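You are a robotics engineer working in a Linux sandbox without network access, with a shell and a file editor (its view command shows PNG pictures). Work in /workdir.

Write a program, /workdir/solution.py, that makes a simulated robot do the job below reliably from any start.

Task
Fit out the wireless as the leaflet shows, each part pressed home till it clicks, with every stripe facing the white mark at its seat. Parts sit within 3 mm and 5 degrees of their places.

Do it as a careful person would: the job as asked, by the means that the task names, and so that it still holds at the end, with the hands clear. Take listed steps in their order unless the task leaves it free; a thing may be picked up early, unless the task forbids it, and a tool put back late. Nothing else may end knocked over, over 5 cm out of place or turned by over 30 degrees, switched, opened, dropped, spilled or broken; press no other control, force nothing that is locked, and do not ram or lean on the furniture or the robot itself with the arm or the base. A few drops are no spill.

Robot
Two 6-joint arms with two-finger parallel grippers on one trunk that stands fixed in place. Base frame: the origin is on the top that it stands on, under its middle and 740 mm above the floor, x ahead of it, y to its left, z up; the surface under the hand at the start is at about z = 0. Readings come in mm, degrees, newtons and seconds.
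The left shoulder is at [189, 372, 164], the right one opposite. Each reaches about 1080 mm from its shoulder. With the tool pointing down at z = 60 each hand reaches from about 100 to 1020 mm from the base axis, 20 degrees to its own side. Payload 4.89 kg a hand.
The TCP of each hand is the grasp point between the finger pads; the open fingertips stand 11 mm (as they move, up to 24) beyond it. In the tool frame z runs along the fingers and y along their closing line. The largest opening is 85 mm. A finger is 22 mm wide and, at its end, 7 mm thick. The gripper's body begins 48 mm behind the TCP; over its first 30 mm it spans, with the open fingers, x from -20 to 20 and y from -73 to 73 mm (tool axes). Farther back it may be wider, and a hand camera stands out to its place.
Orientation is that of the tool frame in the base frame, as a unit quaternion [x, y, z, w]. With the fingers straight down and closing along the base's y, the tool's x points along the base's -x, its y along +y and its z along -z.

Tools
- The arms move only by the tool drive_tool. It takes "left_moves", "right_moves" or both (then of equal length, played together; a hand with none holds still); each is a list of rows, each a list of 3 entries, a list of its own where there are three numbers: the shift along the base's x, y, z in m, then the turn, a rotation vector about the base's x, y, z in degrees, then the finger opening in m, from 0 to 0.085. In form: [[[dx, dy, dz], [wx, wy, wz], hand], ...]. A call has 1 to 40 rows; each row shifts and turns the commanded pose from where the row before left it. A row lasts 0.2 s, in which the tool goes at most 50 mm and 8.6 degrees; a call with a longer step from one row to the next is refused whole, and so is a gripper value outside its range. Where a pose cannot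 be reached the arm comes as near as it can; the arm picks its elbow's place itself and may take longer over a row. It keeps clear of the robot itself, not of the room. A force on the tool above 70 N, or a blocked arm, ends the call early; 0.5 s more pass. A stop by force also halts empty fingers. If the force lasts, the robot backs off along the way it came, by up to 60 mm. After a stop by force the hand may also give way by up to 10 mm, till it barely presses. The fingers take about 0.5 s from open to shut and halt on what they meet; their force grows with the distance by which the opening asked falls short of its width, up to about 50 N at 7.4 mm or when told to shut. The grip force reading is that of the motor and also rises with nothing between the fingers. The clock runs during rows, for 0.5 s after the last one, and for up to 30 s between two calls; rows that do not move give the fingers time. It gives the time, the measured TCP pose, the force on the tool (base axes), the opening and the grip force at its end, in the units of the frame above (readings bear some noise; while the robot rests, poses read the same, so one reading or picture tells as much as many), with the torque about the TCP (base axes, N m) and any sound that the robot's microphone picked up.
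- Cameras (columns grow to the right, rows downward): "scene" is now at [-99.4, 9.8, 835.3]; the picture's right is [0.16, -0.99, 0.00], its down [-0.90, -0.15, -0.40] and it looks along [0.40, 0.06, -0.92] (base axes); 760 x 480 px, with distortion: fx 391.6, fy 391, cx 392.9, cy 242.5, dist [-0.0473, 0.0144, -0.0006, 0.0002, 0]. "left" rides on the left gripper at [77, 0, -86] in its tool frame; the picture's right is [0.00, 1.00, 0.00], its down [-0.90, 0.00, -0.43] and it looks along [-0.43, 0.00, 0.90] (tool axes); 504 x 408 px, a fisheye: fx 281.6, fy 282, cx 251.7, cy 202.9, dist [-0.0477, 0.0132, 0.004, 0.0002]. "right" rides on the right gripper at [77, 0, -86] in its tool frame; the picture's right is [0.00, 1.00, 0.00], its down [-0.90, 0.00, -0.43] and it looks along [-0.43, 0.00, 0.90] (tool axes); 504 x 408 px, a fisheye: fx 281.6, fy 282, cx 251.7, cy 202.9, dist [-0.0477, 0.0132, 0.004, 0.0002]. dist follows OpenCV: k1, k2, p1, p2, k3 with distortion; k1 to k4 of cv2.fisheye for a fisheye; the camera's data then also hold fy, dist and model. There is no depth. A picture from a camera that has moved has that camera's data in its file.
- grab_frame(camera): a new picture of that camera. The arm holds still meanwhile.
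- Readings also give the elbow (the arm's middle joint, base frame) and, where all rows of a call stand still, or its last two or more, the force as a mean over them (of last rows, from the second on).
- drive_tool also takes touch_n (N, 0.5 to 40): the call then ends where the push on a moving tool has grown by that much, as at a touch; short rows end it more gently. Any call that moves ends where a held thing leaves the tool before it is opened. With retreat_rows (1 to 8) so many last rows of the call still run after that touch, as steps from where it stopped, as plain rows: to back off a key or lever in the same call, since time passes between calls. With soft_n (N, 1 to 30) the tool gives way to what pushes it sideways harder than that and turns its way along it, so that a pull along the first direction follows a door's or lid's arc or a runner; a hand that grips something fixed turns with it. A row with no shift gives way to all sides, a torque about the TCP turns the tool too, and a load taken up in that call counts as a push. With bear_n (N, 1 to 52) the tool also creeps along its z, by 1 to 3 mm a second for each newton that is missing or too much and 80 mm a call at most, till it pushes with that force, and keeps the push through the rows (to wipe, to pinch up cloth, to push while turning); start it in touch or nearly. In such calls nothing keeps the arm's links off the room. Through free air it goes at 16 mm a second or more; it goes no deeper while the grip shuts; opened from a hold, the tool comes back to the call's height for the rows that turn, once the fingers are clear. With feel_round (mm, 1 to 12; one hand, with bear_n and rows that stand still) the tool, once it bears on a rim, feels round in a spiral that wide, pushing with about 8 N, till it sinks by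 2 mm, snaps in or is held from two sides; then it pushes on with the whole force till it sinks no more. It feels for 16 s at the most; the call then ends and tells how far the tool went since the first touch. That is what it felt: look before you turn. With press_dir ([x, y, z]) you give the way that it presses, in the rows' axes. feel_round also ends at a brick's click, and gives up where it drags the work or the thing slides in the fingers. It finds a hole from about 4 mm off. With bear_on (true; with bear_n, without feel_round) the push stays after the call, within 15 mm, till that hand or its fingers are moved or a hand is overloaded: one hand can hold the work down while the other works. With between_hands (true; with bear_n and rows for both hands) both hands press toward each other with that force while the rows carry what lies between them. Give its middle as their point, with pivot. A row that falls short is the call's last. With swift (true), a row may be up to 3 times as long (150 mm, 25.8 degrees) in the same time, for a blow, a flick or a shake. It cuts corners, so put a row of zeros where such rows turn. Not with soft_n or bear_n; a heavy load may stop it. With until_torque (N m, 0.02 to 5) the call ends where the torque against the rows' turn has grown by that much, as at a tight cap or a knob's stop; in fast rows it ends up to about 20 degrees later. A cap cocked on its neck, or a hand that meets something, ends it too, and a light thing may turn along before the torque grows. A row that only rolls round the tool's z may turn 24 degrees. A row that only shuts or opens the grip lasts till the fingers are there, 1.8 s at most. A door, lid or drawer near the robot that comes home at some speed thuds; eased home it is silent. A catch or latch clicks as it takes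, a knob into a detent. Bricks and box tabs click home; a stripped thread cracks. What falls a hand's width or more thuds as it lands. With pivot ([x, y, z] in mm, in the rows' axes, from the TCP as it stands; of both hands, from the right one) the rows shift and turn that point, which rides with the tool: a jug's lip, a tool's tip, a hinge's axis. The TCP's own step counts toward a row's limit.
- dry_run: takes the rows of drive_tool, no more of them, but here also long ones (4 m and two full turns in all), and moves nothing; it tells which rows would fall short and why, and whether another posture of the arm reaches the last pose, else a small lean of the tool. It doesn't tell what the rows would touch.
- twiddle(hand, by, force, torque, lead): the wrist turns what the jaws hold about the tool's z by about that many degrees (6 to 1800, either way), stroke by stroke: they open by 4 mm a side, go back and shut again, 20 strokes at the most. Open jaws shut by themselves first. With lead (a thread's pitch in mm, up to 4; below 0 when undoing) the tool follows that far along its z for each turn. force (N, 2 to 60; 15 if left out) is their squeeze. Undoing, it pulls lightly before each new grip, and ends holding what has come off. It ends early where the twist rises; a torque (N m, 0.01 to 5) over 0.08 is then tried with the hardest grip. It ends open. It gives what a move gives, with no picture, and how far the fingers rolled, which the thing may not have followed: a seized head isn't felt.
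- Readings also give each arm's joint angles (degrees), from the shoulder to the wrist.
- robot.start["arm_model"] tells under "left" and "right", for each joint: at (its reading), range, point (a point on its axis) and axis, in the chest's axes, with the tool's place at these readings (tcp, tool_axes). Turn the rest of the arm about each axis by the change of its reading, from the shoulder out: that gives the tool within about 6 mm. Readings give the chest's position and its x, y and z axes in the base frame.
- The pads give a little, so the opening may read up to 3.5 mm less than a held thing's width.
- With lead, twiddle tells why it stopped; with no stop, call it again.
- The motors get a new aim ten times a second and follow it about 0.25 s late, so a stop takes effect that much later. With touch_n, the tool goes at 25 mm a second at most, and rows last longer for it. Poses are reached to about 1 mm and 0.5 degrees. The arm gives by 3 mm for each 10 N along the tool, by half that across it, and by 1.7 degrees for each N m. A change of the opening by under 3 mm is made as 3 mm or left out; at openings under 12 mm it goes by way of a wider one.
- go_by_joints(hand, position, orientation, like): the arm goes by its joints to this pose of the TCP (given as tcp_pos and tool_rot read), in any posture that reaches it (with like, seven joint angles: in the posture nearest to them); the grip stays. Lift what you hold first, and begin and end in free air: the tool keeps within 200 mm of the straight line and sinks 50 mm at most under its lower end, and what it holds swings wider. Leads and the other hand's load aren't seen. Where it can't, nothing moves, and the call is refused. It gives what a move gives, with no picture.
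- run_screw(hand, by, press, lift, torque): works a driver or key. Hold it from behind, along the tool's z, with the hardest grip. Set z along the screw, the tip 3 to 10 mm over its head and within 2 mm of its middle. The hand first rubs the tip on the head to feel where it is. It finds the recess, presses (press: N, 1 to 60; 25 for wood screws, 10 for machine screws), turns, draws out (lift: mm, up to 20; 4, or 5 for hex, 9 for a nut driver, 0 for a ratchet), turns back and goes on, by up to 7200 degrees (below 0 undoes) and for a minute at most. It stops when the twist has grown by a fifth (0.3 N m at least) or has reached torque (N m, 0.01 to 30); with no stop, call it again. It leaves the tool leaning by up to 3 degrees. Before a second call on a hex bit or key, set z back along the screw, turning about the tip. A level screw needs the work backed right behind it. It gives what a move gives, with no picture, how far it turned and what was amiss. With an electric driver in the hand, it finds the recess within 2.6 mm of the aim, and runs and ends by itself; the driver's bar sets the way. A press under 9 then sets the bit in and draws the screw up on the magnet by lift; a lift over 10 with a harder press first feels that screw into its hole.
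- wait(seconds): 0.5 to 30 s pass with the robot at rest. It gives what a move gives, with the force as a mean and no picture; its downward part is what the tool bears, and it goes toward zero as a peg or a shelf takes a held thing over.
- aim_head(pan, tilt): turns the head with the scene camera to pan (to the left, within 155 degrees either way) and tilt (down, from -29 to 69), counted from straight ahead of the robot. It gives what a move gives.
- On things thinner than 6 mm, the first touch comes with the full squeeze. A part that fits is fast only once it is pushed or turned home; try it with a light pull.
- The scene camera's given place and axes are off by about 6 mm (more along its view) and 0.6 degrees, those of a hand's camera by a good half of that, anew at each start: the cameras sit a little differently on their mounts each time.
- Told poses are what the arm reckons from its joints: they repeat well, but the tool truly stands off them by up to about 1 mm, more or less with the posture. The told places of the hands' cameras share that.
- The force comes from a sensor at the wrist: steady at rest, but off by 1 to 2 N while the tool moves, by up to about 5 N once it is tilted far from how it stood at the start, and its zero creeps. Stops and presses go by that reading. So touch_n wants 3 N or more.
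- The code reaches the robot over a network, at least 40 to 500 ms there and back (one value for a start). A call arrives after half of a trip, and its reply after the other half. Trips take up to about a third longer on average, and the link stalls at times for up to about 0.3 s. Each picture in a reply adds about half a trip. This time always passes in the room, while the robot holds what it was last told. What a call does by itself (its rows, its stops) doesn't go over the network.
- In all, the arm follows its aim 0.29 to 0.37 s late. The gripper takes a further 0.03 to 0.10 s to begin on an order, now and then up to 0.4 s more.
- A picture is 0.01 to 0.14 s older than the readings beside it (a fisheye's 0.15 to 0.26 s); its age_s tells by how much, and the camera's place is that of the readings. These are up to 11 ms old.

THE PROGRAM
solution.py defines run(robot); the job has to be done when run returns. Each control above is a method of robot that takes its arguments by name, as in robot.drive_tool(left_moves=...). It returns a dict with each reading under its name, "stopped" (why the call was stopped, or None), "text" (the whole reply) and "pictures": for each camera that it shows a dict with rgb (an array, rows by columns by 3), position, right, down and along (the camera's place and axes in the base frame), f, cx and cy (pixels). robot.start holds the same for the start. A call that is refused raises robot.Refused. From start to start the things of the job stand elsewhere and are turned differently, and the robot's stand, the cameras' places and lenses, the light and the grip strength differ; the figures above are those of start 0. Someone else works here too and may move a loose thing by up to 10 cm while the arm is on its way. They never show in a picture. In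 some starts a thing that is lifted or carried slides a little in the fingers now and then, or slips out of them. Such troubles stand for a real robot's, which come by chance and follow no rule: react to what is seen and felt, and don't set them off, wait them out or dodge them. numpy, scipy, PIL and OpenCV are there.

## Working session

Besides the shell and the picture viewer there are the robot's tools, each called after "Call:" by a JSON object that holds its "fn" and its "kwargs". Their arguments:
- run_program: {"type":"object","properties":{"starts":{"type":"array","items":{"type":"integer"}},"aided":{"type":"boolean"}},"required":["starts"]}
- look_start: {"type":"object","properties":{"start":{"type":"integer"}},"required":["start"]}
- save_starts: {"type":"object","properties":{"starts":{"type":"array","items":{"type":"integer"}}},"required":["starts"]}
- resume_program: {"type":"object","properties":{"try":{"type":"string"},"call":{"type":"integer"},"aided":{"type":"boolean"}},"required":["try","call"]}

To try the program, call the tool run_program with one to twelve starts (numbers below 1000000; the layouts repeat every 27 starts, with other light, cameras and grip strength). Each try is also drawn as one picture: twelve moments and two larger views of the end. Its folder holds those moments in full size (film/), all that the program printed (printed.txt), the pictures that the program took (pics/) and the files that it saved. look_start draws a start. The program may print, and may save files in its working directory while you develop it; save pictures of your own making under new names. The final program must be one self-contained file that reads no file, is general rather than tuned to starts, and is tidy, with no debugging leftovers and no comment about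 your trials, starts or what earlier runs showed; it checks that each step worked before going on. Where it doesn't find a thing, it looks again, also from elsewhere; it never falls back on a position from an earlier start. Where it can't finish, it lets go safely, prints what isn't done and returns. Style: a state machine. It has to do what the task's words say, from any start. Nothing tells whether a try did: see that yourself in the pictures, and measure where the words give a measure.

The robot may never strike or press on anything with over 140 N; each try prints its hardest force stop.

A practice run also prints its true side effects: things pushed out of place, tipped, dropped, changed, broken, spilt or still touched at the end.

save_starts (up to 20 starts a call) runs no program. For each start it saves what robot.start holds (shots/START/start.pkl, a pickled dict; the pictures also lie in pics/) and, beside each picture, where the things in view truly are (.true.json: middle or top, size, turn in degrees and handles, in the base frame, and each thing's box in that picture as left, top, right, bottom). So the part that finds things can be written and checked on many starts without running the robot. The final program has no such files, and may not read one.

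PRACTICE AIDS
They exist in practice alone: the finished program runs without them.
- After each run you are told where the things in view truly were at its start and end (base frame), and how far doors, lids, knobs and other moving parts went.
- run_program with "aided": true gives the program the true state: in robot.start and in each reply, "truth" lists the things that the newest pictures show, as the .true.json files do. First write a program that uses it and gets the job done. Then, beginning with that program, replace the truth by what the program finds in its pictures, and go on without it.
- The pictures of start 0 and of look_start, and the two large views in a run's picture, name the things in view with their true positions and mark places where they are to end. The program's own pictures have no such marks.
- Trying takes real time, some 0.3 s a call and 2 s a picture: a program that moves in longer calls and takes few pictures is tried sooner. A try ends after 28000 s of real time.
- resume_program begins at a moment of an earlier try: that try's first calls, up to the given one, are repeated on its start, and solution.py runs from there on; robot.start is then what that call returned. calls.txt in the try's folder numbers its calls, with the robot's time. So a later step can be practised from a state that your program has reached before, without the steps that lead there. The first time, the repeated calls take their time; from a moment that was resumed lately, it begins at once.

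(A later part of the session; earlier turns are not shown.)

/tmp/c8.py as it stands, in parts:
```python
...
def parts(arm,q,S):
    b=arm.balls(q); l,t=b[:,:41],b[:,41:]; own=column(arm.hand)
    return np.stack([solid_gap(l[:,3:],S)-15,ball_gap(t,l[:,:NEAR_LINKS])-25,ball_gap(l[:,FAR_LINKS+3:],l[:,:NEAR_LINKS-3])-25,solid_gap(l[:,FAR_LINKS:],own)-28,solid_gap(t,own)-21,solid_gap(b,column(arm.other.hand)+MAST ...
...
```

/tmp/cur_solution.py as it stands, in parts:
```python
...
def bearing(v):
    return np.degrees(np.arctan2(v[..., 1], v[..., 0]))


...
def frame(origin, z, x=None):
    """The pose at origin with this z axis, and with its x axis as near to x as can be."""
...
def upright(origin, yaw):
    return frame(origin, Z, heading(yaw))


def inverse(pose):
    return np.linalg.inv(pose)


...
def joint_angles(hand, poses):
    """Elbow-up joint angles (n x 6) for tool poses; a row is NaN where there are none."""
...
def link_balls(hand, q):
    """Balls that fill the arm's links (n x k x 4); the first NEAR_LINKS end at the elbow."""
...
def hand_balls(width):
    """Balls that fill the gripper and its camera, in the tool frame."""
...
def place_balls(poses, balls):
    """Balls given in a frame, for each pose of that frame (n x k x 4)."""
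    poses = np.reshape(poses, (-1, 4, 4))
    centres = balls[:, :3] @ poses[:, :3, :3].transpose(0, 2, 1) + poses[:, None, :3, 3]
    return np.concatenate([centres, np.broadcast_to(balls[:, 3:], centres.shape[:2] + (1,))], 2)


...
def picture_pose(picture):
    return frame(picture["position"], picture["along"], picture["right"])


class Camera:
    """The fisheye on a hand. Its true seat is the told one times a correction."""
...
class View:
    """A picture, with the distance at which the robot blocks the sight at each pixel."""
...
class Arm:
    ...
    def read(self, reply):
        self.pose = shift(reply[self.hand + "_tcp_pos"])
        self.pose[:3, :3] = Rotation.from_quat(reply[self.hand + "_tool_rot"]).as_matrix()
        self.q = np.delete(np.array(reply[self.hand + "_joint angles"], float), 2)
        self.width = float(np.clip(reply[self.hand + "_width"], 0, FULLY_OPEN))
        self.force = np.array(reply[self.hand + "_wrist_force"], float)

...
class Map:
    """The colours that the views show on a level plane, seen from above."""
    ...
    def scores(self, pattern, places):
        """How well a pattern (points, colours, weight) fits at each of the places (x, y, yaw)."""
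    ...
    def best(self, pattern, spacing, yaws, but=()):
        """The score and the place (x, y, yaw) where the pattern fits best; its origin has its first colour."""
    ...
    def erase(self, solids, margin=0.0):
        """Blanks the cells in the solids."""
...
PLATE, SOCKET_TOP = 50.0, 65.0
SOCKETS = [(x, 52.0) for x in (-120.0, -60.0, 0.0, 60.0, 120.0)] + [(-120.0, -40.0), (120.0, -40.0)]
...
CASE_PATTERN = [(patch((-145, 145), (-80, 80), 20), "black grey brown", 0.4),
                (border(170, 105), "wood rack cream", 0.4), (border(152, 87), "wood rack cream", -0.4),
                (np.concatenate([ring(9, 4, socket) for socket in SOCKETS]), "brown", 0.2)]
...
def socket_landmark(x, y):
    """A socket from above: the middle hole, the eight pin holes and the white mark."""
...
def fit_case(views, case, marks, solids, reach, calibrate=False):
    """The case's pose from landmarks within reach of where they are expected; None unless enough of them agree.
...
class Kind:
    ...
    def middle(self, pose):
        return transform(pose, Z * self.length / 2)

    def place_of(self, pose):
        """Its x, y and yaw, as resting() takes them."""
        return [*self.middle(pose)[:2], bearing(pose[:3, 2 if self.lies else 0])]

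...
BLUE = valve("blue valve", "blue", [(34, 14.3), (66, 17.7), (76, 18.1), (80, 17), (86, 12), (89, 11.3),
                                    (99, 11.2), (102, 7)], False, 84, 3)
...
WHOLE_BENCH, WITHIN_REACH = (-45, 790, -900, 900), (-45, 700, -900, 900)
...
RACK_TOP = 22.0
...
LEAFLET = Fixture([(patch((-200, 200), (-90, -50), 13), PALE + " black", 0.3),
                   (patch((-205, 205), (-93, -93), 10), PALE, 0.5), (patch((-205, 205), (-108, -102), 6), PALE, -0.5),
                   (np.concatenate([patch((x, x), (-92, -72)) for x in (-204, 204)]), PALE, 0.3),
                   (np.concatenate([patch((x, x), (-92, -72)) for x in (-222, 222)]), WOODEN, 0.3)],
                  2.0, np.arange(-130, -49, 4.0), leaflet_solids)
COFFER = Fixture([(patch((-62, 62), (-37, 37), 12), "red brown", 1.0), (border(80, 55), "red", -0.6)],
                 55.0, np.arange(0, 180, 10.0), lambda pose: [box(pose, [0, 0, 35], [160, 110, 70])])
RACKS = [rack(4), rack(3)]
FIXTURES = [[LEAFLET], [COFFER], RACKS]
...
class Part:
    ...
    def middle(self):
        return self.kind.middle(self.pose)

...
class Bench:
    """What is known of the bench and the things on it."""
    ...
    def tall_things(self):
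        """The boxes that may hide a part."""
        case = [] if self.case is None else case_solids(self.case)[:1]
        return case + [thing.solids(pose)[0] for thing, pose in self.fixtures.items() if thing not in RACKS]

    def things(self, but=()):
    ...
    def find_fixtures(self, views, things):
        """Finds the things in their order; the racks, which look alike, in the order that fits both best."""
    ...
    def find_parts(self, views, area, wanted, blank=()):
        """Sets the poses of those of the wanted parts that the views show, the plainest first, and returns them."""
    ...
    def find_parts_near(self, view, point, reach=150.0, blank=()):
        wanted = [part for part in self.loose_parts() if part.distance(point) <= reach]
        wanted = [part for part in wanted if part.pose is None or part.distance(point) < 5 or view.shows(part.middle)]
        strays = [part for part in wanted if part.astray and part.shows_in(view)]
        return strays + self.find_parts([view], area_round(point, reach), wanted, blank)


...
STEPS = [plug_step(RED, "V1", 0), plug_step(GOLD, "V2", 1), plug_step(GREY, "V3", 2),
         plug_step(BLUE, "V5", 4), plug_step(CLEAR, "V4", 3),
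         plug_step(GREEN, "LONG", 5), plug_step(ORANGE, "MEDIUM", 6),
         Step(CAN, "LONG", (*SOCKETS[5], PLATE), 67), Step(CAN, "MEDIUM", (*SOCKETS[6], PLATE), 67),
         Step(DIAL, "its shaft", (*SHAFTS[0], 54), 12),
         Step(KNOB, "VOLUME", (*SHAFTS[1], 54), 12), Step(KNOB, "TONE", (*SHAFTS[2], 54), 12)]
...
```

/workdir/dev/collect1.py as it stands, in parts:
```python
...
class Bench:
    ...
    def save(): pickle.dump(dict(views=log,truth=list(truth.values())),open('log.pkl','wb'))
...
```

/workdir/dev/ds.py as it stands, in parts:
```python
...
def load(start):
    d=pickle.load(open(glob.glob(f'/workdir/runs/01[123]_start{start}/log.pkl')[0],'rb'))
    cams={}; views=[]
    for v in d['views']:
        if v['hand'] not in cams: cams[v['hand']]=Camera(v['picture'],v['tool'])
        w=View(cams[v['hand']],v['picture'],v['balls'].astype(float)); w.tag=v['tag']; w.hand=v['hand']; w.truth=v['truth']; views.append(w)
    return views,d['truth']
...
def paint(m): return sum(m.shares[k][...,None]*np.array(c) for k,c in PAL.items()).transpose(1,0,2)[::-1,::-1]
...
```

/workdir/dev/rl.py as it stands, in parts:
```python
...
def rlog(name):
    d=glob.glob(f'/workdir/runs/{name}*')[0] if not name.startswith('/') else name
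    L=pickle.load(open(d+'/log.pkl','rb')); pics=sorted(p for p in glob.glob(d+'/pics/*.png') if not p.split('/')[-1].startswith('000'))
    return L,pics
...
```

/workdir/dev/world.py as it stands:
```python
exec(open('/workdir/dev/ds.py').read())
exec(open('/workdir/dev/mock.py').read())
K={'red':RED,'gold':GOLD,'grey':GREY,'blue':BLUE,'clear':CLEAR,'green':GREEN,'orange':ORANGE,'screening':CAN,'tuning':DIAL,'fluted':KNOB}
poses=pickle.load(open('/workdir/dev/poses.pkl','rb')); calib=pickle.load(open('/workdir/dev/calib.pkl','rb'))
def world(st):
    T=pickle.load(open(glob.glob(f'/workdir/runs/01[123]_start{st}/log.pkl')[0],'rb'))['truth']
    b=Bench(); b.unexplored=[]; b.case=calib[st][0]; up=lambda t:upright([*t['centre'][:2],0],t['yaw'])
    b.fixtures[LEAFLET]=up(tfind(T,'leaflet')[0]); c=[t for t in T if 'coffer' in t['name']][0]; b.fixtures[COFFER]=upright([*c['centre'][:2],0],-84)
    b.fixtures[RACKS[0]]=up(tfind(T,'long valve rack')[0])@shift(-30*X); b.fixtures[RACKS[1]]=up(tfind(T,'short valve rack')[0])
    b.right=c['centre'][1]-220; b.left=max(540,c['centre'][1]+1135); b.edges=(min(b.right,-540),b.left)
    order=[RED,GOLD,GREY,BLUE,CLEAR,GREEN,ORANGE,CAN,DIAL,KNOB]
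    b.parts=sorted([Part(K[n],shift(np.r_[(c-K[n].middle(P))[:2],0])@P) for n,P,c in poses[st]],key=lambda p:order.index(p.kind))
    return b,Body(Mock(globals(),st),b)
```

```bash
cd /workdir && cat src/k_lookout.py; cat src/f_sight.py; cat dev/ds.py
```

```text
# ---------------------------------------------------------------- looking round

SURVEY_HEIGHT = 370.0
FROM_ABOVE = np.concatenate([[-Z], leaning(15, range(0, 360, 60)), leaning(30, range(30, 360, 60))])
FROM_ABOVE_COSTS = 30 * angle_between(FROM_ABOVE, -Z)


class Lookout:
    """Takes the hand cameras where they are needed, and keeps what is known of the bench up to date."""

    def __init__(self, body, bench):
        self.body, self.bench, self.prints = body, bench, []

    def view_of(self, target, distances, sights=FROM_ABOVE, costs=FROM_ABOVE_COSTS, arms=None):
        goals = self.body.viewpoints(arms or self.body.arms, target, distances, sights, costs)
        return self.body.look(self.body.travel_to_any(goals, rest=3))

    def views_round(self, target, distance):
        """Views of a point from three sides, as far as they can be had."""
        views, asides = [], np.array([0, -25, 25, -50, 50])
        for side in (60, 180, 300):
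            sights = np.concatenate([leaning(lean, side + asides) for lean in (34, 20)])
            with contextlib.suppress(NoWay):
                views.append(self.view_of(target, [distance], sights, np.add.outer([0, 700], 12 * abs(asides)).ravel()))
        return views

    def tour(self):
        """Views that between them show the whole bench, each taken where it adds most to those before."""
        body, solids = self.body, self.bench.solids()
        cells = grid(np.arange(0, 661, 30), np.arange(-780, 781, 30), 20).reshape(-1, 3)
        need = np.where(np.abs(cells[:, 1]) < 660, 2.0, 0.7)

        def worth(eye):
            return np.clip((55 - angle_between(eye - cells, Z)) / 20, 0, 1)

        views, options = [body.look(arm) for arm in body.arms], []
        for arm, view in zip(body.arms, views):
            need -= np.minimum(need, view.shows(cells) * worth(view.eye))
            dx, dy, dyaw = body.rng.uniform(-1, 1, 3) * [20, 40, 20]
            poses = np.array([frame([x + dx, arm.side * y + dy, SURVEY_HEIGHT], -Z, heading(yaw + dyaw))
                              for x in (160, 250, 340, 430) for y in range(-40, 700, 90) for yaw in range(0, 360, 45)])
            q = arm.reach(poses)
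            fingers = View(arm.camera, view.picture, place_balls(arm.pose, hand_balls(arm.width))[0]).blocked < 160
            for i in in_order(arm.travel_cost(q), lambda batch: arm.fits(q[batch], solids, TRANSIT_GAP)):
                eye = poses[i] @ arm.camera.mount
                links = np.concatenate([link_balls(arm.hand, q[i])[0], COLUMN_BALLS])
                shown = arm.camera.would_show(eye, cells, links, fingers)
                options.append((arm, poses[i], q[i], shown * worth(eye[:3, 3])))
        for _ in range(11):
            gains = [np.minimum(shown, need).sum() / (1 + arm.travel_cost(q) / 2500) for arm, _, q, shown in options]
            if max(gains, default=0) < 15:
                break
            arm, pose, _, _ = options.pop(int(np.argmax(gains)))
            try:
                body.travel(arm, pose)
            except NoWay:
                continue
            views.append(body.look(arm))
            need -= np.minimum(need, views[-1].shows(cells) * worth(views[-1].eye))
        return views

    def calibrate(self):
        """Has each camera look at the sockets, turned three ways, and corrects its seat. Returns the views."""
        body, bench, views = self.body, self.bench, []
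        for arm in body.arms:
            goals = first(60, body.viewpoints([arm], bench.case[:3, 3] + 60 * Z, [250], FROM_ABOVE, FROM_ABOVE_COSTS))
            for roll in (0, -120, 120):
                goals.sort(key=lambda goal: abs(arm.reach(goal[1])[0, 5] - roll)
                           + 2 * angle_between(goal[1][:3, :3] @ arm.camera.line_of_sight, -Z))
                views.append(body.look(body.travel_to_any(goals, rest=3)))
        case = fit_case(views, bench.case, [socket_landmark(*socket) for socket in SOCKETS], [], 26, calibrate=True)
        if case is None:
            raise Trouble("the sockets were not made out")
        bench.case, self.prints = case, learn_prints(views, case, case_solids(case)[1:])
        return views

    def landmarks(self):
        """What can be seen of the case's marks, and what may stand in front of them."""
        bench = self.bench
        seated = [part for part in bench.parts if part.seat is not None]
        free = [socket for socket in SOCKETS if not any(np.allclose(part.seat[:2, 3], socket) for part in seated)]
        solids = [solid for part in seated for solid in part.kind.solids(bench.case @ part.seat)]
        solids += [box(bench.case, [x, y, PLATE + 6], [28, 28, 12]) for x, y in SOCKETS]
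        return self.prints + [socket_landmark(*socket) for socket in free], solids

    def case_stayed(self, view, held=()):
        """Whether the view shows the case about where it was, or shows too little to tell; its pose is refined."""
        marks, solids = self.landmarks()
        solids += list(held)
        if sum(mark.in_sight(view, self.bench.case, solids) for mark in marks) < 3:
            return True
        case = fit_case([view], self.bench.case, marks, solids, 6)
        if case is not None:
            self.bench.case = case
        return case is not None

    def find_case_again(self):
        """Finds the case anew, from above, after it was moved."""
        bench = self.bench
        x, y, yaw = *bench.case[:2, 3], bearing(bench.case[:3, 0])
        arms = [arm for arm in self.body.arms if not len(arm.load)]
        for offset in ([0, 0, 0], [-60, 70, 0], [-60, -70, 0]):
            view = self.view_of(np.array([x, y, PLATE]) + offset, [350], arms=arms)
            chart = Map([view], PLATE, (x - 340, x + 340, y - 340, y + 340), 5)
            place = chart.best(CASE_PATTERN, 15, yaw + np.arange(-64, 65, 8))[1]
            before, bench.case = bench.case, upright([place[0], place[1], 0], place[2])
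            case = fit_case([view], bench.case, *self.landmarks(), 26)
            bench.case = before if case is None else case
            if case is not None:
                return
        raise Trouble("the case was not found again")

    def find_fallen(self, part, views, area, blank):
        """Has a close look at the likeliest spots for a part that may rest in any way, and sets its pose."""
        bench, kind = self.bench, part.kind
        things = bench.things(but=[part]) + TRUNK
        fit = partial(fit_fallen, kind, solids=bench.walls()[:1] + things)

        def look_closely(spot, best):
            score, pose = fit(self.views_round(spot, 220) + views, spot)
            print('fallen', np.round(spot), '->', np.round(kind.middle(pose)), round(score, 2), round(kind.askew(pose)))  # DEV
            if score > best:
                part.pose, part.mouth_known = pose, False
                part.pose = pose if part.astray else kind.resting(*kind.place_of(pose))
            return max(score, best)

        best = PLAINLY if part.pose is None else look_closely(part.middle, PLAINLY)
        spots = [] if best > SURELY else first(7, colour_spots(kind, views, area, things + bench.beyond + blank))
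        for rough, guess in sorted((fit(views, spot) for spot in spots), key=lambda each: -each[0])[:3]:
            if rough > best - 0.08 and (best == PLAINLY or part.distance(kind.middle(guess)) > 10):
                best = look_closely(kind.middle(guess), best)

    def find_mouth(self, can):
        """Looks at a can's ends, if that can be done, and turns its pose so that the open one is its foot."""
        darkness, things = [], self.bench.things(but=[can])
        ends = sorted((can.pose, CAN.end_for_end(can.pose)), key=lambda end: np.linalg.norm(end[:2, 3] - [300, 0]))
        for end in ends:
            side = bearing(-end[:3, 2]) + np.array([0, -25, 25])
            sights = np.concatenate([leaning(lean, side) for lean in (40, 30, 22)])
            disc = transform(end, np.insert(ring(14, 6), 2, 0, 1))
            hidden = [any(thing.hides(end[:3, 3] - 250 * sight, disc).any() for thing in things) for sight in sights]
            costs = np.where(hidden, np.inf, np.repeat([0, 300, 900], 3))
            try:
                view = self.view_of(end[:3, 3], [200, 250], sights, costs)
            except NoWay:
                continue
            before = can.middle
            if can not in self.bench.find_parts_near(view, before) or can.distance(before) > 25:
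                return
            end = can.pose if can.pose[:3, 2] @ end[:3, 2] > 0 else CAN.end_for_end(can.pose)
            darkness.append((mouth_darkness(view, end), end))
            if not 0.2 < darkness[-1][0] < 0.9:
                break
        if darkness:
            dark, end = max(darkness, key=lambda each: each[0])
            can.pose, can.mouth_known = end if dark > 0.3 or len(darkness) > 1 else CAN.end_for_end(end), True


# ---------------------------------------------------------------- finding things by their colours

COLOURS = {  # tones relative to the wood, and how far they spread
    "wood": ([0.0, 0.0, 0.0], [0.25, 0.026, 0.045]),
    "rack": ([0.0, 0.075, 0.03], [0.2, 0.03, 0.05]),
    "cream": ([0.08, -0.09, 0.04], [0.16, 0.025, 0.04]),
    "black": ([-1.2, -0.1, 0.21], [0.35, 0.07, 0.08]),
    "grey": ([-0.25, -0.15, 0.27], [0.25, 0.045, 0.05]),
    "glass": ([-0.03, -0.09, 0.16], [0.18, 0.04, 0.05]),
    "white": ([0.35, -0.15, 0.26], [0.22, 0.045, 0.06]),
    "red": ([-0.7, 0.72, 0.17], [0.3, 0.17, 0.08]),
    "gold": ([-0.33, 0.05, -0.34], [0.28, 0.05, 0.1]),
    "green": ([-0.76, -0.68, -0.21], [0.3, 0.18, 0.1]),
    "orange": ([-0.55, 0.42, -0.35], [0.3, 0.08, 0.11]),
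    "blue": ([-0.7, -0.4, 0.73], [0.3, 0.13, 0.13]),
    "brown": ([-0.8, 0.27, -0.01], [0.3, 0.08, 0.09])}

PALE, DARK, WOODEN = "grey white glass", "brown black", "wood rack cream"


def colour_shares(tones):
    """How likely each colour is, given the tones."""
    odds = {}
    for name, (mean, spread) in COLOURS.items():
        off = np.square((tones - np.float32(mean)) / np.float32(spread)) @ np.ones(3, np.float32)
        odds[name] = np.float32(np.prod(spread) ** -0.5) / (1 + off / 6) ** 5
    total = sum(odds.values()) + 0.01
    return {name: value / total for name, value in odds.items()}


def patch(x_range, y_range, step=4.0):
    """Points (x, y) that cover a rectangle."""
    xs, ys = (np.linspace(a, b, int(abs(b - a) / step) + 1) for a, b in (x_range, y_range))
    return grid(xs, ys).reshape(-1, 3)[:, :2]


def ring(radius, count=16, centre=(0, 0)):
    return heading(np.arange(count) * 360 / count)[:, :2] * radius + centre


def border(half_x, half_y, step=12.0):
    return np.concatenate([patch((-half_x, half_x), (y, y), step) for y in (-half_y, half_y)]
                          + [patch((x, x), (-half_y, half_y), step) for x in (-half_x, half_x)])


class Map:
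    """The colours that the views show on a level plane, seen from above."""

    def __init__(self, views, height, area, step, hiding=()):
        self.origin, self.step = np.array([area[0], area[2]], float), step
        self.cells = grid(np.arange(area[0], area[1], step), np.arange(area[2], area[3], step), height)
        total, weights = np.zeros(self.cells.shape, np.float32), np.zeros(self.cells.shape[:2], np.float32)
        for view in views:
            distance = np.linalg.norm(self.cells - view.eye, axis=2)
            near = distance < 2.0 * (view.eye[2] - height)
            points = self.cells[near]
            if len(points):
                pixels = view.project(points)
                seen = view.shows(points, pixels)
                for solid in hiding:
                    seen &= ~solid.hides(view.eye, points)
                weight = seen * ((view.eye[2] - height) / distance[near]) ** 8 * (400 / distance[near]) ** 5
                weight *= np.where(lookup(view.rgb, pixels)[:, 0] > 250, 0.1, 1.0)
                total[near] += lookup(view.tones, pixels) * weight[:, None]
                weights[near] += weight
        self.seen = np.pad(weights[1:-1, 1:-1] > 0, 1)
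        self.tones = total / (weights[..., None] + 1e-12)
        self.shares = {name: share * self.seen for name, share in colour_shares(self.tones).items()}

    def layer(self, colours):
        return sum(self.shares[name] for name in colours.split())

    def scores(self, pattern, places):
        """How well a pattern (points, colours, weight) fits at each of the places (x, y, yaw)."""
        along = heading(places[:, 2]).astype(np.float32)[:, None, :2] / self.step
        centres = ((places[:, None, :2] - self.origin) / self.step).astype(np.float32)
        score = 0.0
        for points, colours, weight in pattern:
            points = points.astype(np.float32)
            pixels = centres + along * points[:, :1] + along[..., ::-1] * np.float32([-1, 1]) * points[:, 1:]
            score = score + weight * lookup(self.layer(colours), pixels).mean(1)
        return score

    def best(self, pattern, spacing, yaws, but=()):
        """The score and the place (x, y, yaw) where the pattern fits best; its origin has its first colour."""
        stride = max(1, round(spacing / self.step))
        likely = cv2.blur(self.layer(pattern[0][1]), (2 * stride + 1,) * 2)[::stride, ::stride].ravel()
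        centres = self.cells[::stride, ::stride, :2].reshape(-1, 2)
        for place in but:
            likely[np.linalg.norm(centres - place[:2], axis=1) < 45] = 0
        centres = centres[np.argsort(-likely)[:min(4000, max(1, np.sum(likely > 0.2)))]]
        places = np.concatenate([np.repeat(centres, len(yaws), 0), np.tile(yaws, len(centres))[:, None]], 1)
        sparse = [(points[np.linspace(0, len(points) - 1, 11).astype(int)], *rest) for points, *rest in pattern]
        for stage, count in ((sparse, 1500), (pattern, 8)):
            places = places[np.argsort(-self.scores(stage, places))[:count]]
        steps = np.array(list(itertools.product((-1, 0, 1), repeat=3))) * [spacing, spacing, np.ptp(yaws[:2])]
        for scale in (0.6, 0.6, 0.4, 0.25, 0.12):
            trials = places[:, None] + scale * steps
            scores = self.scores(pattern, trials.reshape(-1, 3)).reshape(len(places), -1)
            places = trials[np.arange(len(places)), scores.argmax(1)]
        return scores.max(), places[scores.max(1).argmax()]

    def erase(self, solids, margin=0.0):
        """Blanks the cells in the solids."""
        for solid in solids:
            extent = np.abs(solid.pose[:3, :3]) @ solid.half + margin
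            corners = solid.pose[:2, 3] + np.outer([-1, 1], extent[:2])
            low, high = np.maximum(corners - self.origin, 0) / self.step
            window = np.s_[int(low[1]):int(high[1]) + 2, int(low[0]):int(high[0]) + 2]
            inside = solid.distance(self.cells[window]) < margin
            for share in self.shares.values():
                share[window][inside] = 0
import glob,pickle,sys,time,numpy as np,cv2
from PIL import Image
_src=''.join(open(p).read() for p in sorted(glob.glob('/workdir/src/*.py')))
open('/tmp/cur_solution.py','w').write(_src)
exec(compile(_src,'/tmp/cur_solution.py','exec'))
def load(start):
    d=pickle.load(open(glob.glob(f'/workdir/runs/01[123]_start{start}/log.pkl')[0],'rb'))
    cams={}; views=[]
    for v in d['views']:
        if v['hand'] not in cams: cams[v['hand']]=Camera(v['picture'],v['tool'])
        w=View(cams[v['hand']],v['picture'],v['balls'].astype(float)); w.tag=v['tag']; w.hand=v['hand']; w.truth=v['truth']; views.append(w)
    return views,d['truth']
def save(img,name='a'): Image.fromarray(np.clip(img,0,255).astype(np.uint8)).save(f'/workdir/v/{name}.png')
def tile(ims,cols):
    h=max(i.shape[0] for i in ims); w=max(i.shape[1] for i in ims); rows=(len(ims)+cols-1)//cols
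    o=np.zeros((rows*h,cols*w,3),np.uint8)
    for k,i in enumerate(ims):
        i=np.clip(i,0,255); i=i if i.ndim==3 else np.repeat(i[...,None],3,2)
        o[k//cols*h:k//cols*h+i.shape[0],k%cols*w:k%cols*w+i.shape[1]]=i
    return o
def label(im,t,c=(0,255,0)):
    im=np.ascontiguousarray(np.clip(im,0,255).astype(np.uint8)); cv2.putText(im,str(t),(2,11),0,.4,c,1); return im
PAL=dict(wood=(90,70,40),rack=(255,150,200),cream=(255,255,120),black=(0,0,0),grey=(140,140,140),glass=(150,230,230),white=(255,255,255),red=(255,0,0),gold=(230,180,0),green=(0,220,0),orange=(255,110,0),blue=(0,60,255),brown=(140,0,140))
def paint(m): return sum(m.shares[k][...,None]*np.array(c) for k,c in PAL.items()).transpose(1,0,2)[::-1,::-1]
def tfind(T,n): return [t for t in T if n in t['name'] and 'tilt' in t]
AREA=(-60,790,-880,880)
def calibrated(st,verbose=False):
    views,T=load(st); cv=[v for v in views if v.tag=='case']
    m=Map([v for v in views if v.tag=='survey'],PLATE,AREA,5)
    sc,p=m.best(CASE_PATTERN,15,np.arange(0,360,8))
    marks=[socket_landmark(*s) for s in SOCKETS]
    c0=upright([p[0],p[1],0],p[2]); case=fit_case(cv,c0,marks,calibrate=True)
    if verbose:
        t=tfind(cv[0].truth,'case')[0]; e=fit_case.errors
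        print(st,'coarse %.2f'%sc,np.round(p-[*t['centre'][:2],0],0)[:2],round(wrap(p[2]-t['yaw'])),'fine',None if case is None else (np.round(case[:2,3]-t['centre'][:2],1),round(wrap(bearing(case[:3,0])-t['yaw']),2)),len(e),'med %.2f max %.2f'%(np.median(e),e.max()),np.round(fit_case.x[3:],1))
    return views,T,case
def cal(st):
    views,T=load(st); case,c=pickle.load(open('/workdir/dev/calib.pkl','rb'))[st]
    for v in views: v.camera.correction=c[v.hand]
    return views,T,case
def closes(views):
    out=[]
    for v in views:
        if v.tag.startswith('close'):
            n=v.tag[6:]; ts=[t for t in (v.truth or []) if t['name']==n and 'tilt' in t]
            aim=lambda t:np.linalg.norm(v.project(np.array(t['centre'],float))-[252,135])
            if ts: out.append((v,min(ts,key=aim)))
    return out
```

```bash
cd /workdir && cat > dev/resurvey2.py <<'E'
"""views of a run without log: exec; survey_views(run_dir)"""
exec(open('/workdir/dev/rl.py').read())
import json
MOUNT=frame([77,0,-86],[-0.43,0,0.90],[0,1,0])
def plain_views(d,lo=0,hi=10**6,cams=None):
    cams=cams or {}; last={}; out=[]
    for j in sorted(glob.glob(d+'/pics/*t.json')):
        n,hand=j.split('/')[-1][:-5].split('_'); n=int(n)
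        p=json.load(open(j)); tool=picture_pose(p)@inverse(MOUNT); last[hand]=tool
        if n==0 or not lo<=n<=hi: continue
        p['rgb']=np.array(Image.open(j[:-4]+'png').convert('RGB'))
        if hand not in cams: cams[hand]=Camera(p,tool)
        balls=[]
        for h,t in last.items():
            q=joint_angles(h,t)
            if not np.isnan(q[0,0]): balls.append(link_balls(h,q)[0])
            balls.append(place_balls(t,hand_balls(85.0))[0])
        v=View(cams[hand],p,np.concatenate(balls)); v.n=n; v.hand=hand; v.tool=tool; out.append(v)
    return out
def survey_of(d):
    vs=plain_views(d,0,70)
    k=next(i for i,v in enumerate(vs) if abs(v.tool[2,3]-370)>6)
    tour,calv=vs[:k],vs[k:k+6]
    b=Bench(); score,(x,y,yaw)=Map(tour,PLATE,WHOLE_BENCH,5).best(CASE_PATTERN,15,np.arange(0,360,8)); b.case=upright([x,y,0],yaw)
    b.case=fit_case(calv,b.case,[socket_landmark(*s) for s in SOCKETS],[],26,calibrate=True)
    return b,tour+calv
E
cat > /tmp/t1.py <<'E'
exec(open('/workdir/dev/resurvey2.py').read())
b,views=survey_of('/workdir/runs/047_start193')
print([v.n for v in views], b.case[:2,3], bearing(b.case[:3,0]))
b.find_fixtures(views,FIXTURES)
for t,p in b.fixtures.items(): print([LEAFLET,COFFER,*RACKS].index(t),p[:2,3],bearing(p[:3,0]))
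keep={t:p for t,p in b.fixtures.items()}; b.fixtures={t:p for t,p in keep.items() if t not in RACKS}
chart=Map(views,RACK_TOP,WHOLE_BENCH,4,b.tall_things()); chart.erase(b.things()+b.beyond,1.0)
for r in RACKS: print(chart.best(r.pattern,8,r.yaws))
pl=np.array([[143+dx,-139+dy,-94+a] for dx in range(-4,5,2) for dy in range(-4,5,2) for a in (-2,0,2)],float)
s=chart.scores(RACKS[1].pattern,pl); print(s.max(),pl[s.argmax()],[round(float(chart.scores([(p,c,1)],pl[s.argmax()][None])[0]),2) for p,c,w in RACKS[1].pattern])
save(cv2.resize(paint(chart).astype(np.uint8),None,fx=3,fy=3,interpolation=cv2.INTER_NEAREST))
E
python3 /tmp/t1.py
```

```text
[3, 4, 7, 9, 12, 14, 17, 19, 22, 26, 28, 32, 37, 40, 44, 46, 51] [307.7   97.25] 8.91267309418749
0 [627.   116.64] -90.6
1 [ 642.24 -322.44] 96.5
2 [227.96 442.96] 81.80000000000001
3 [ 143.16 -140.96] 86.4
(np.float32(1.0843304), array([227.96, 442.96,  81.8 ]))
(np.float32(1.1446584), array([ 143.16, -140.96,   86.4 ]))
1.1377027 [ 143. -141.  -94.] [0.88, 0.03, 0.0, 0.91, 0.99]
```

View /workdir/v/a.png

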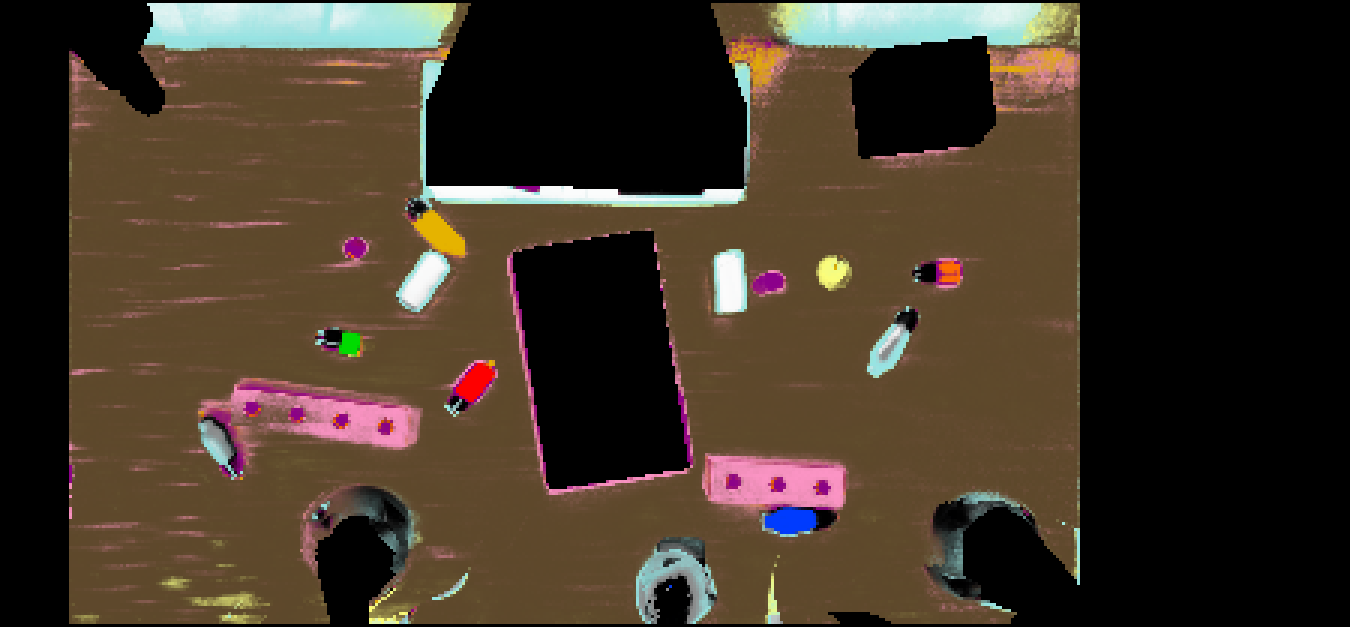

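```bash
cd /workdir && cat > /tmp/t2.py <<'E'
exec(open('/workdir/dev/resurvey2.py').read())
d='/workdir/runs/047_start193'
b,views=survey_of(d)
b.parts=[Part(s.kind) for s in STEPS]
b.find_fixtures(views,FIXTURES); b.find_parts(views,WITHIN_REACH,b.parts); b.unexplored=[]
for i in range(3): b.parts[i].seat=STEPS[i].seat; b.parts[i].pose=None
part=b.parts[3]; print(part.middle,part.kind.place_of(part.pose))
cams={v.hand:v.camera for v in views}
for v in plain_views(d,272,290,cams):
    b.find_parts_near(v,part.middle); print(v.n,part.middle,part.kind.place_of(part.pose), v.tool[:3,3], v.tool[:3,2])
pickle.dump(dict(case=b.case,fix=[b.fixtures.get(t) for t in (LEAFLET,COFFER,*RACKS)],parts=[(p.pose,p.seat) for p in b.parts],room=(b.right,b.left,b.back),edges=b.edges),open('/tmp/s193.pkl','wb'))
L,pics=rlog('044_start166')
for e in L[57:61]: print(e['state'],e['hand'],e['tools'][e['hand']][:3].round(2), e['part'] if e['part'] is None else BLUE.middle(e['part']))
E
python3 /tmp/t2.py; cat dev/snap.py; sed -n 1,60p dev/mocktest.py
```

```text
[  95.4  -170.83   17.53] [np.float64(95.39982923758193), np.float64(-170.83453571404465), np.float64(92.52040616305852)]
272 [  95.58 -170.32   17.13] [np.float64(95.5763511421035), np.float64(-170.31844704297015), np.float64(91.87652290999307)] [  93.75 -146.47  107.68] [-0.    0.04 -1.  ]
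277 [  95.58 -170.32   17.13] [np.float64(95.5763511421035), np.float64(-170.31844704297015), np.float64(91.87652290999307)] [  89.52 -102.     98.5 ] [ 0.02 -0.46 -0.89]
287 [  95.48 -170.25   16.93] [np.float64(95.47928194549783), np.float64(-170.24972142760598), np.float64(92.09839894732305)] [  90.91 -147.34  107.19] [-0.01  0.04 -1.  ]
inspect right [[ -0.38  -0.81  -0.46 362.2 ]
 [ -0.85   0.11   0.51 131.5 ]
 [ -0.36   0.58  -0.73 171.9 ]] None
approach left [[  -0.05    0.91    0.41   64.  ]
 [   1.      0.02    0.07 -206.6 ]
 [   0.05    0.41   -0.91   97.6 ]] [  98.65 -172.77   17.93]
grasp left [[  -0.04    0.91    0.4    61.7 ]
 [   1.      0.02    0.06 -203.6 ]
 [   0.05    0.4    -0.91   94.3 ]] None
pass_to_top left [[   0.43   -0.36    0.83  383.3 ]
 [  -0.54   -0.84   -0.09 -110.3 ]
 [   0.73   -0.41   -0.55  146.8 ]] None
"""snapshot tools: bench_of(snap)"""
__name__='x'
exec(open('/workdir/dev/rl.py').read())
def snaps_of(name): return pickle.load(open(glob.glob(f'/workdir/runs/{name}*')[0]+'/snaps.pkl','rb'))
def bench_of(s):
    b=Bench(); b.unexplored=[]; b.case=s['case']; b.right,b.left,b.back=s['room']; b.edges=s.get('edges',(b.right,b.left))
    b.fixtures={t:p for t,p in zip((LEAFLET,COFFER,*RACKS),s['fixtures']) if p is not None}
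    b.parts=[Part(KN[n],p,seat,m) for n,p,seat,m in s['parts']]
    return b
import sys
_a=sys.argv[1:]; sys.argv=sys.argv[:1]
exec(open('/workdir/dev/world.py').read())
import collections
rng=np.random.default_rng(int(_a[1]) if len(_a)>1 else 0)
Bench.find_parts_near=lambda self,view,point,*a,**k:[p for p in self.loose_parts() if p.pose is not None]
Hold.refit=lambda self,*a:rng.choice([1,0.5],p=[.9,.1])
Hold.swung=lambda *a:[]
best_fit=lambda k,s,g,*a:(1,g[0])
Part.shows_in=lambda *a:True
Job.centre_key=lambda self:None
Lookout.case_stayed=lambda *a:True
class V: pass
Body.look=lambda self,arm:(setattr(self.robot,'t',self.robot.t+1),V())[1]
mouth_darkness=lambda *a:rng.choice([0,1.])
_take=take
def take(body,arm,kind,grip,from_top):
    body.robot.hold[arm.hand]=grip.width-.4; return _take(body,arm,kind,grip,from_top)
def measure(body,hold):
    for r in present(body,hold.arm,hold.kind.hold-foot_height(hold.kind)-12,[150,180]): body.roll(hold.arm,r); body.look(hold.arm)
    if hold.kind.striped:
        body.roll(hold.arm,rng.uniform(-165,165))
        if not hold.stripe_known: hold.pose=hold.pose@turn(Z*rng.uniform(0,360)); hold.stripe_known=True
dial_turned=lambda views,pose:(pose,1)
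fit_outline=lambda k,s,p,*a,**kw:(p,1)
stripe_off=lambda *a:0
shade_round=lambda v,p,a:np.zeros(len(a))
def lower(self): self.body.feel(self.hold.arm,self.over_seat(0),5); self.body.heard='snap'; self.free_force=np.zeros(3); return self.press
Job.lower=lower
import os
if os.environ.get('DBG'):
    _r=Body.route
    def route(self,arm,goal,mind):
        w=_r(self,arm,goal,mind)
        if w is None:
            b=arm.balls(np.array([arm.q,goal])); S=self.bench.solids(); bb=arm.balls(joint_line(arm.q,goal,80)); __builtins__.print(np.round(arm.spare_room(bb,S)),np.round(solid_gap(bb[:,41:],S)),np.round(solid_gap(bb[:,3:41],S)),self.bench.right)
            __builtins__.print('noroute',arm.hand,mind,np.round(arm.q),np.round(goal),np.round(tool_poses(arm.hand,goal)[0,:3,3]),np.round(arm.spare_room(b,S)),np.round(solid_gap(b[:,41:],S)),np.round(ball_gap(b,arm.other.balls())),np.round(arm.other.q))
        return w
    Body.route=route
    _t=Body.travel
    def travel(self,arm,goal,*a,**k):
        try: return _t(self,arm,goal,*a,**k)
        except NoWay:
            q=joint_angles(arm.hand,goal); __builtins__.print('noway',arm.hand,np.round(q),np.round(ball_gap(arm.balls(q),arm.other.balls())),np.round(arm.other.q)); raise
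    Body.travel=travel
cpu=collections.Counter(); cnt=collections.Counter(); sim=collections.Counter()
_p=print
for st in eval(_a[0]):
    b,body=world(st); job=Job(body.robot); job.bench,job.body=b,body; job.lookout=Lookout(body,b); msgs=[]
    for a in body.arms: b.make_room_for(a.balls()[0]); body.glide(a,shift(Z*(370-a.pose[2,3]))@a.pose)
    state=job.plan_ahead; t0=time.process_time(); print=lambda *a:None
    while state:
        n=state.__name__; t=time.process_time(); s=body.robot.t
        if n in('pass_back','lay_down'): msgs.append(f'{job.step.kind.name}:{n}')
        if n=='search': msgs.append('SEARCH'); job.part.pose=keep; job.troubles+=3; state=job.approach; continue
        if job.part is not None and job.part.pose is not None: keep=job.part.pose
        try: state=state()
        except Trouble as e:
            msgs.append(f'{job.step.kind.name}:{n}:{e}'); job.troubles+=1
            job.stuck,job.trouble=state,e
```

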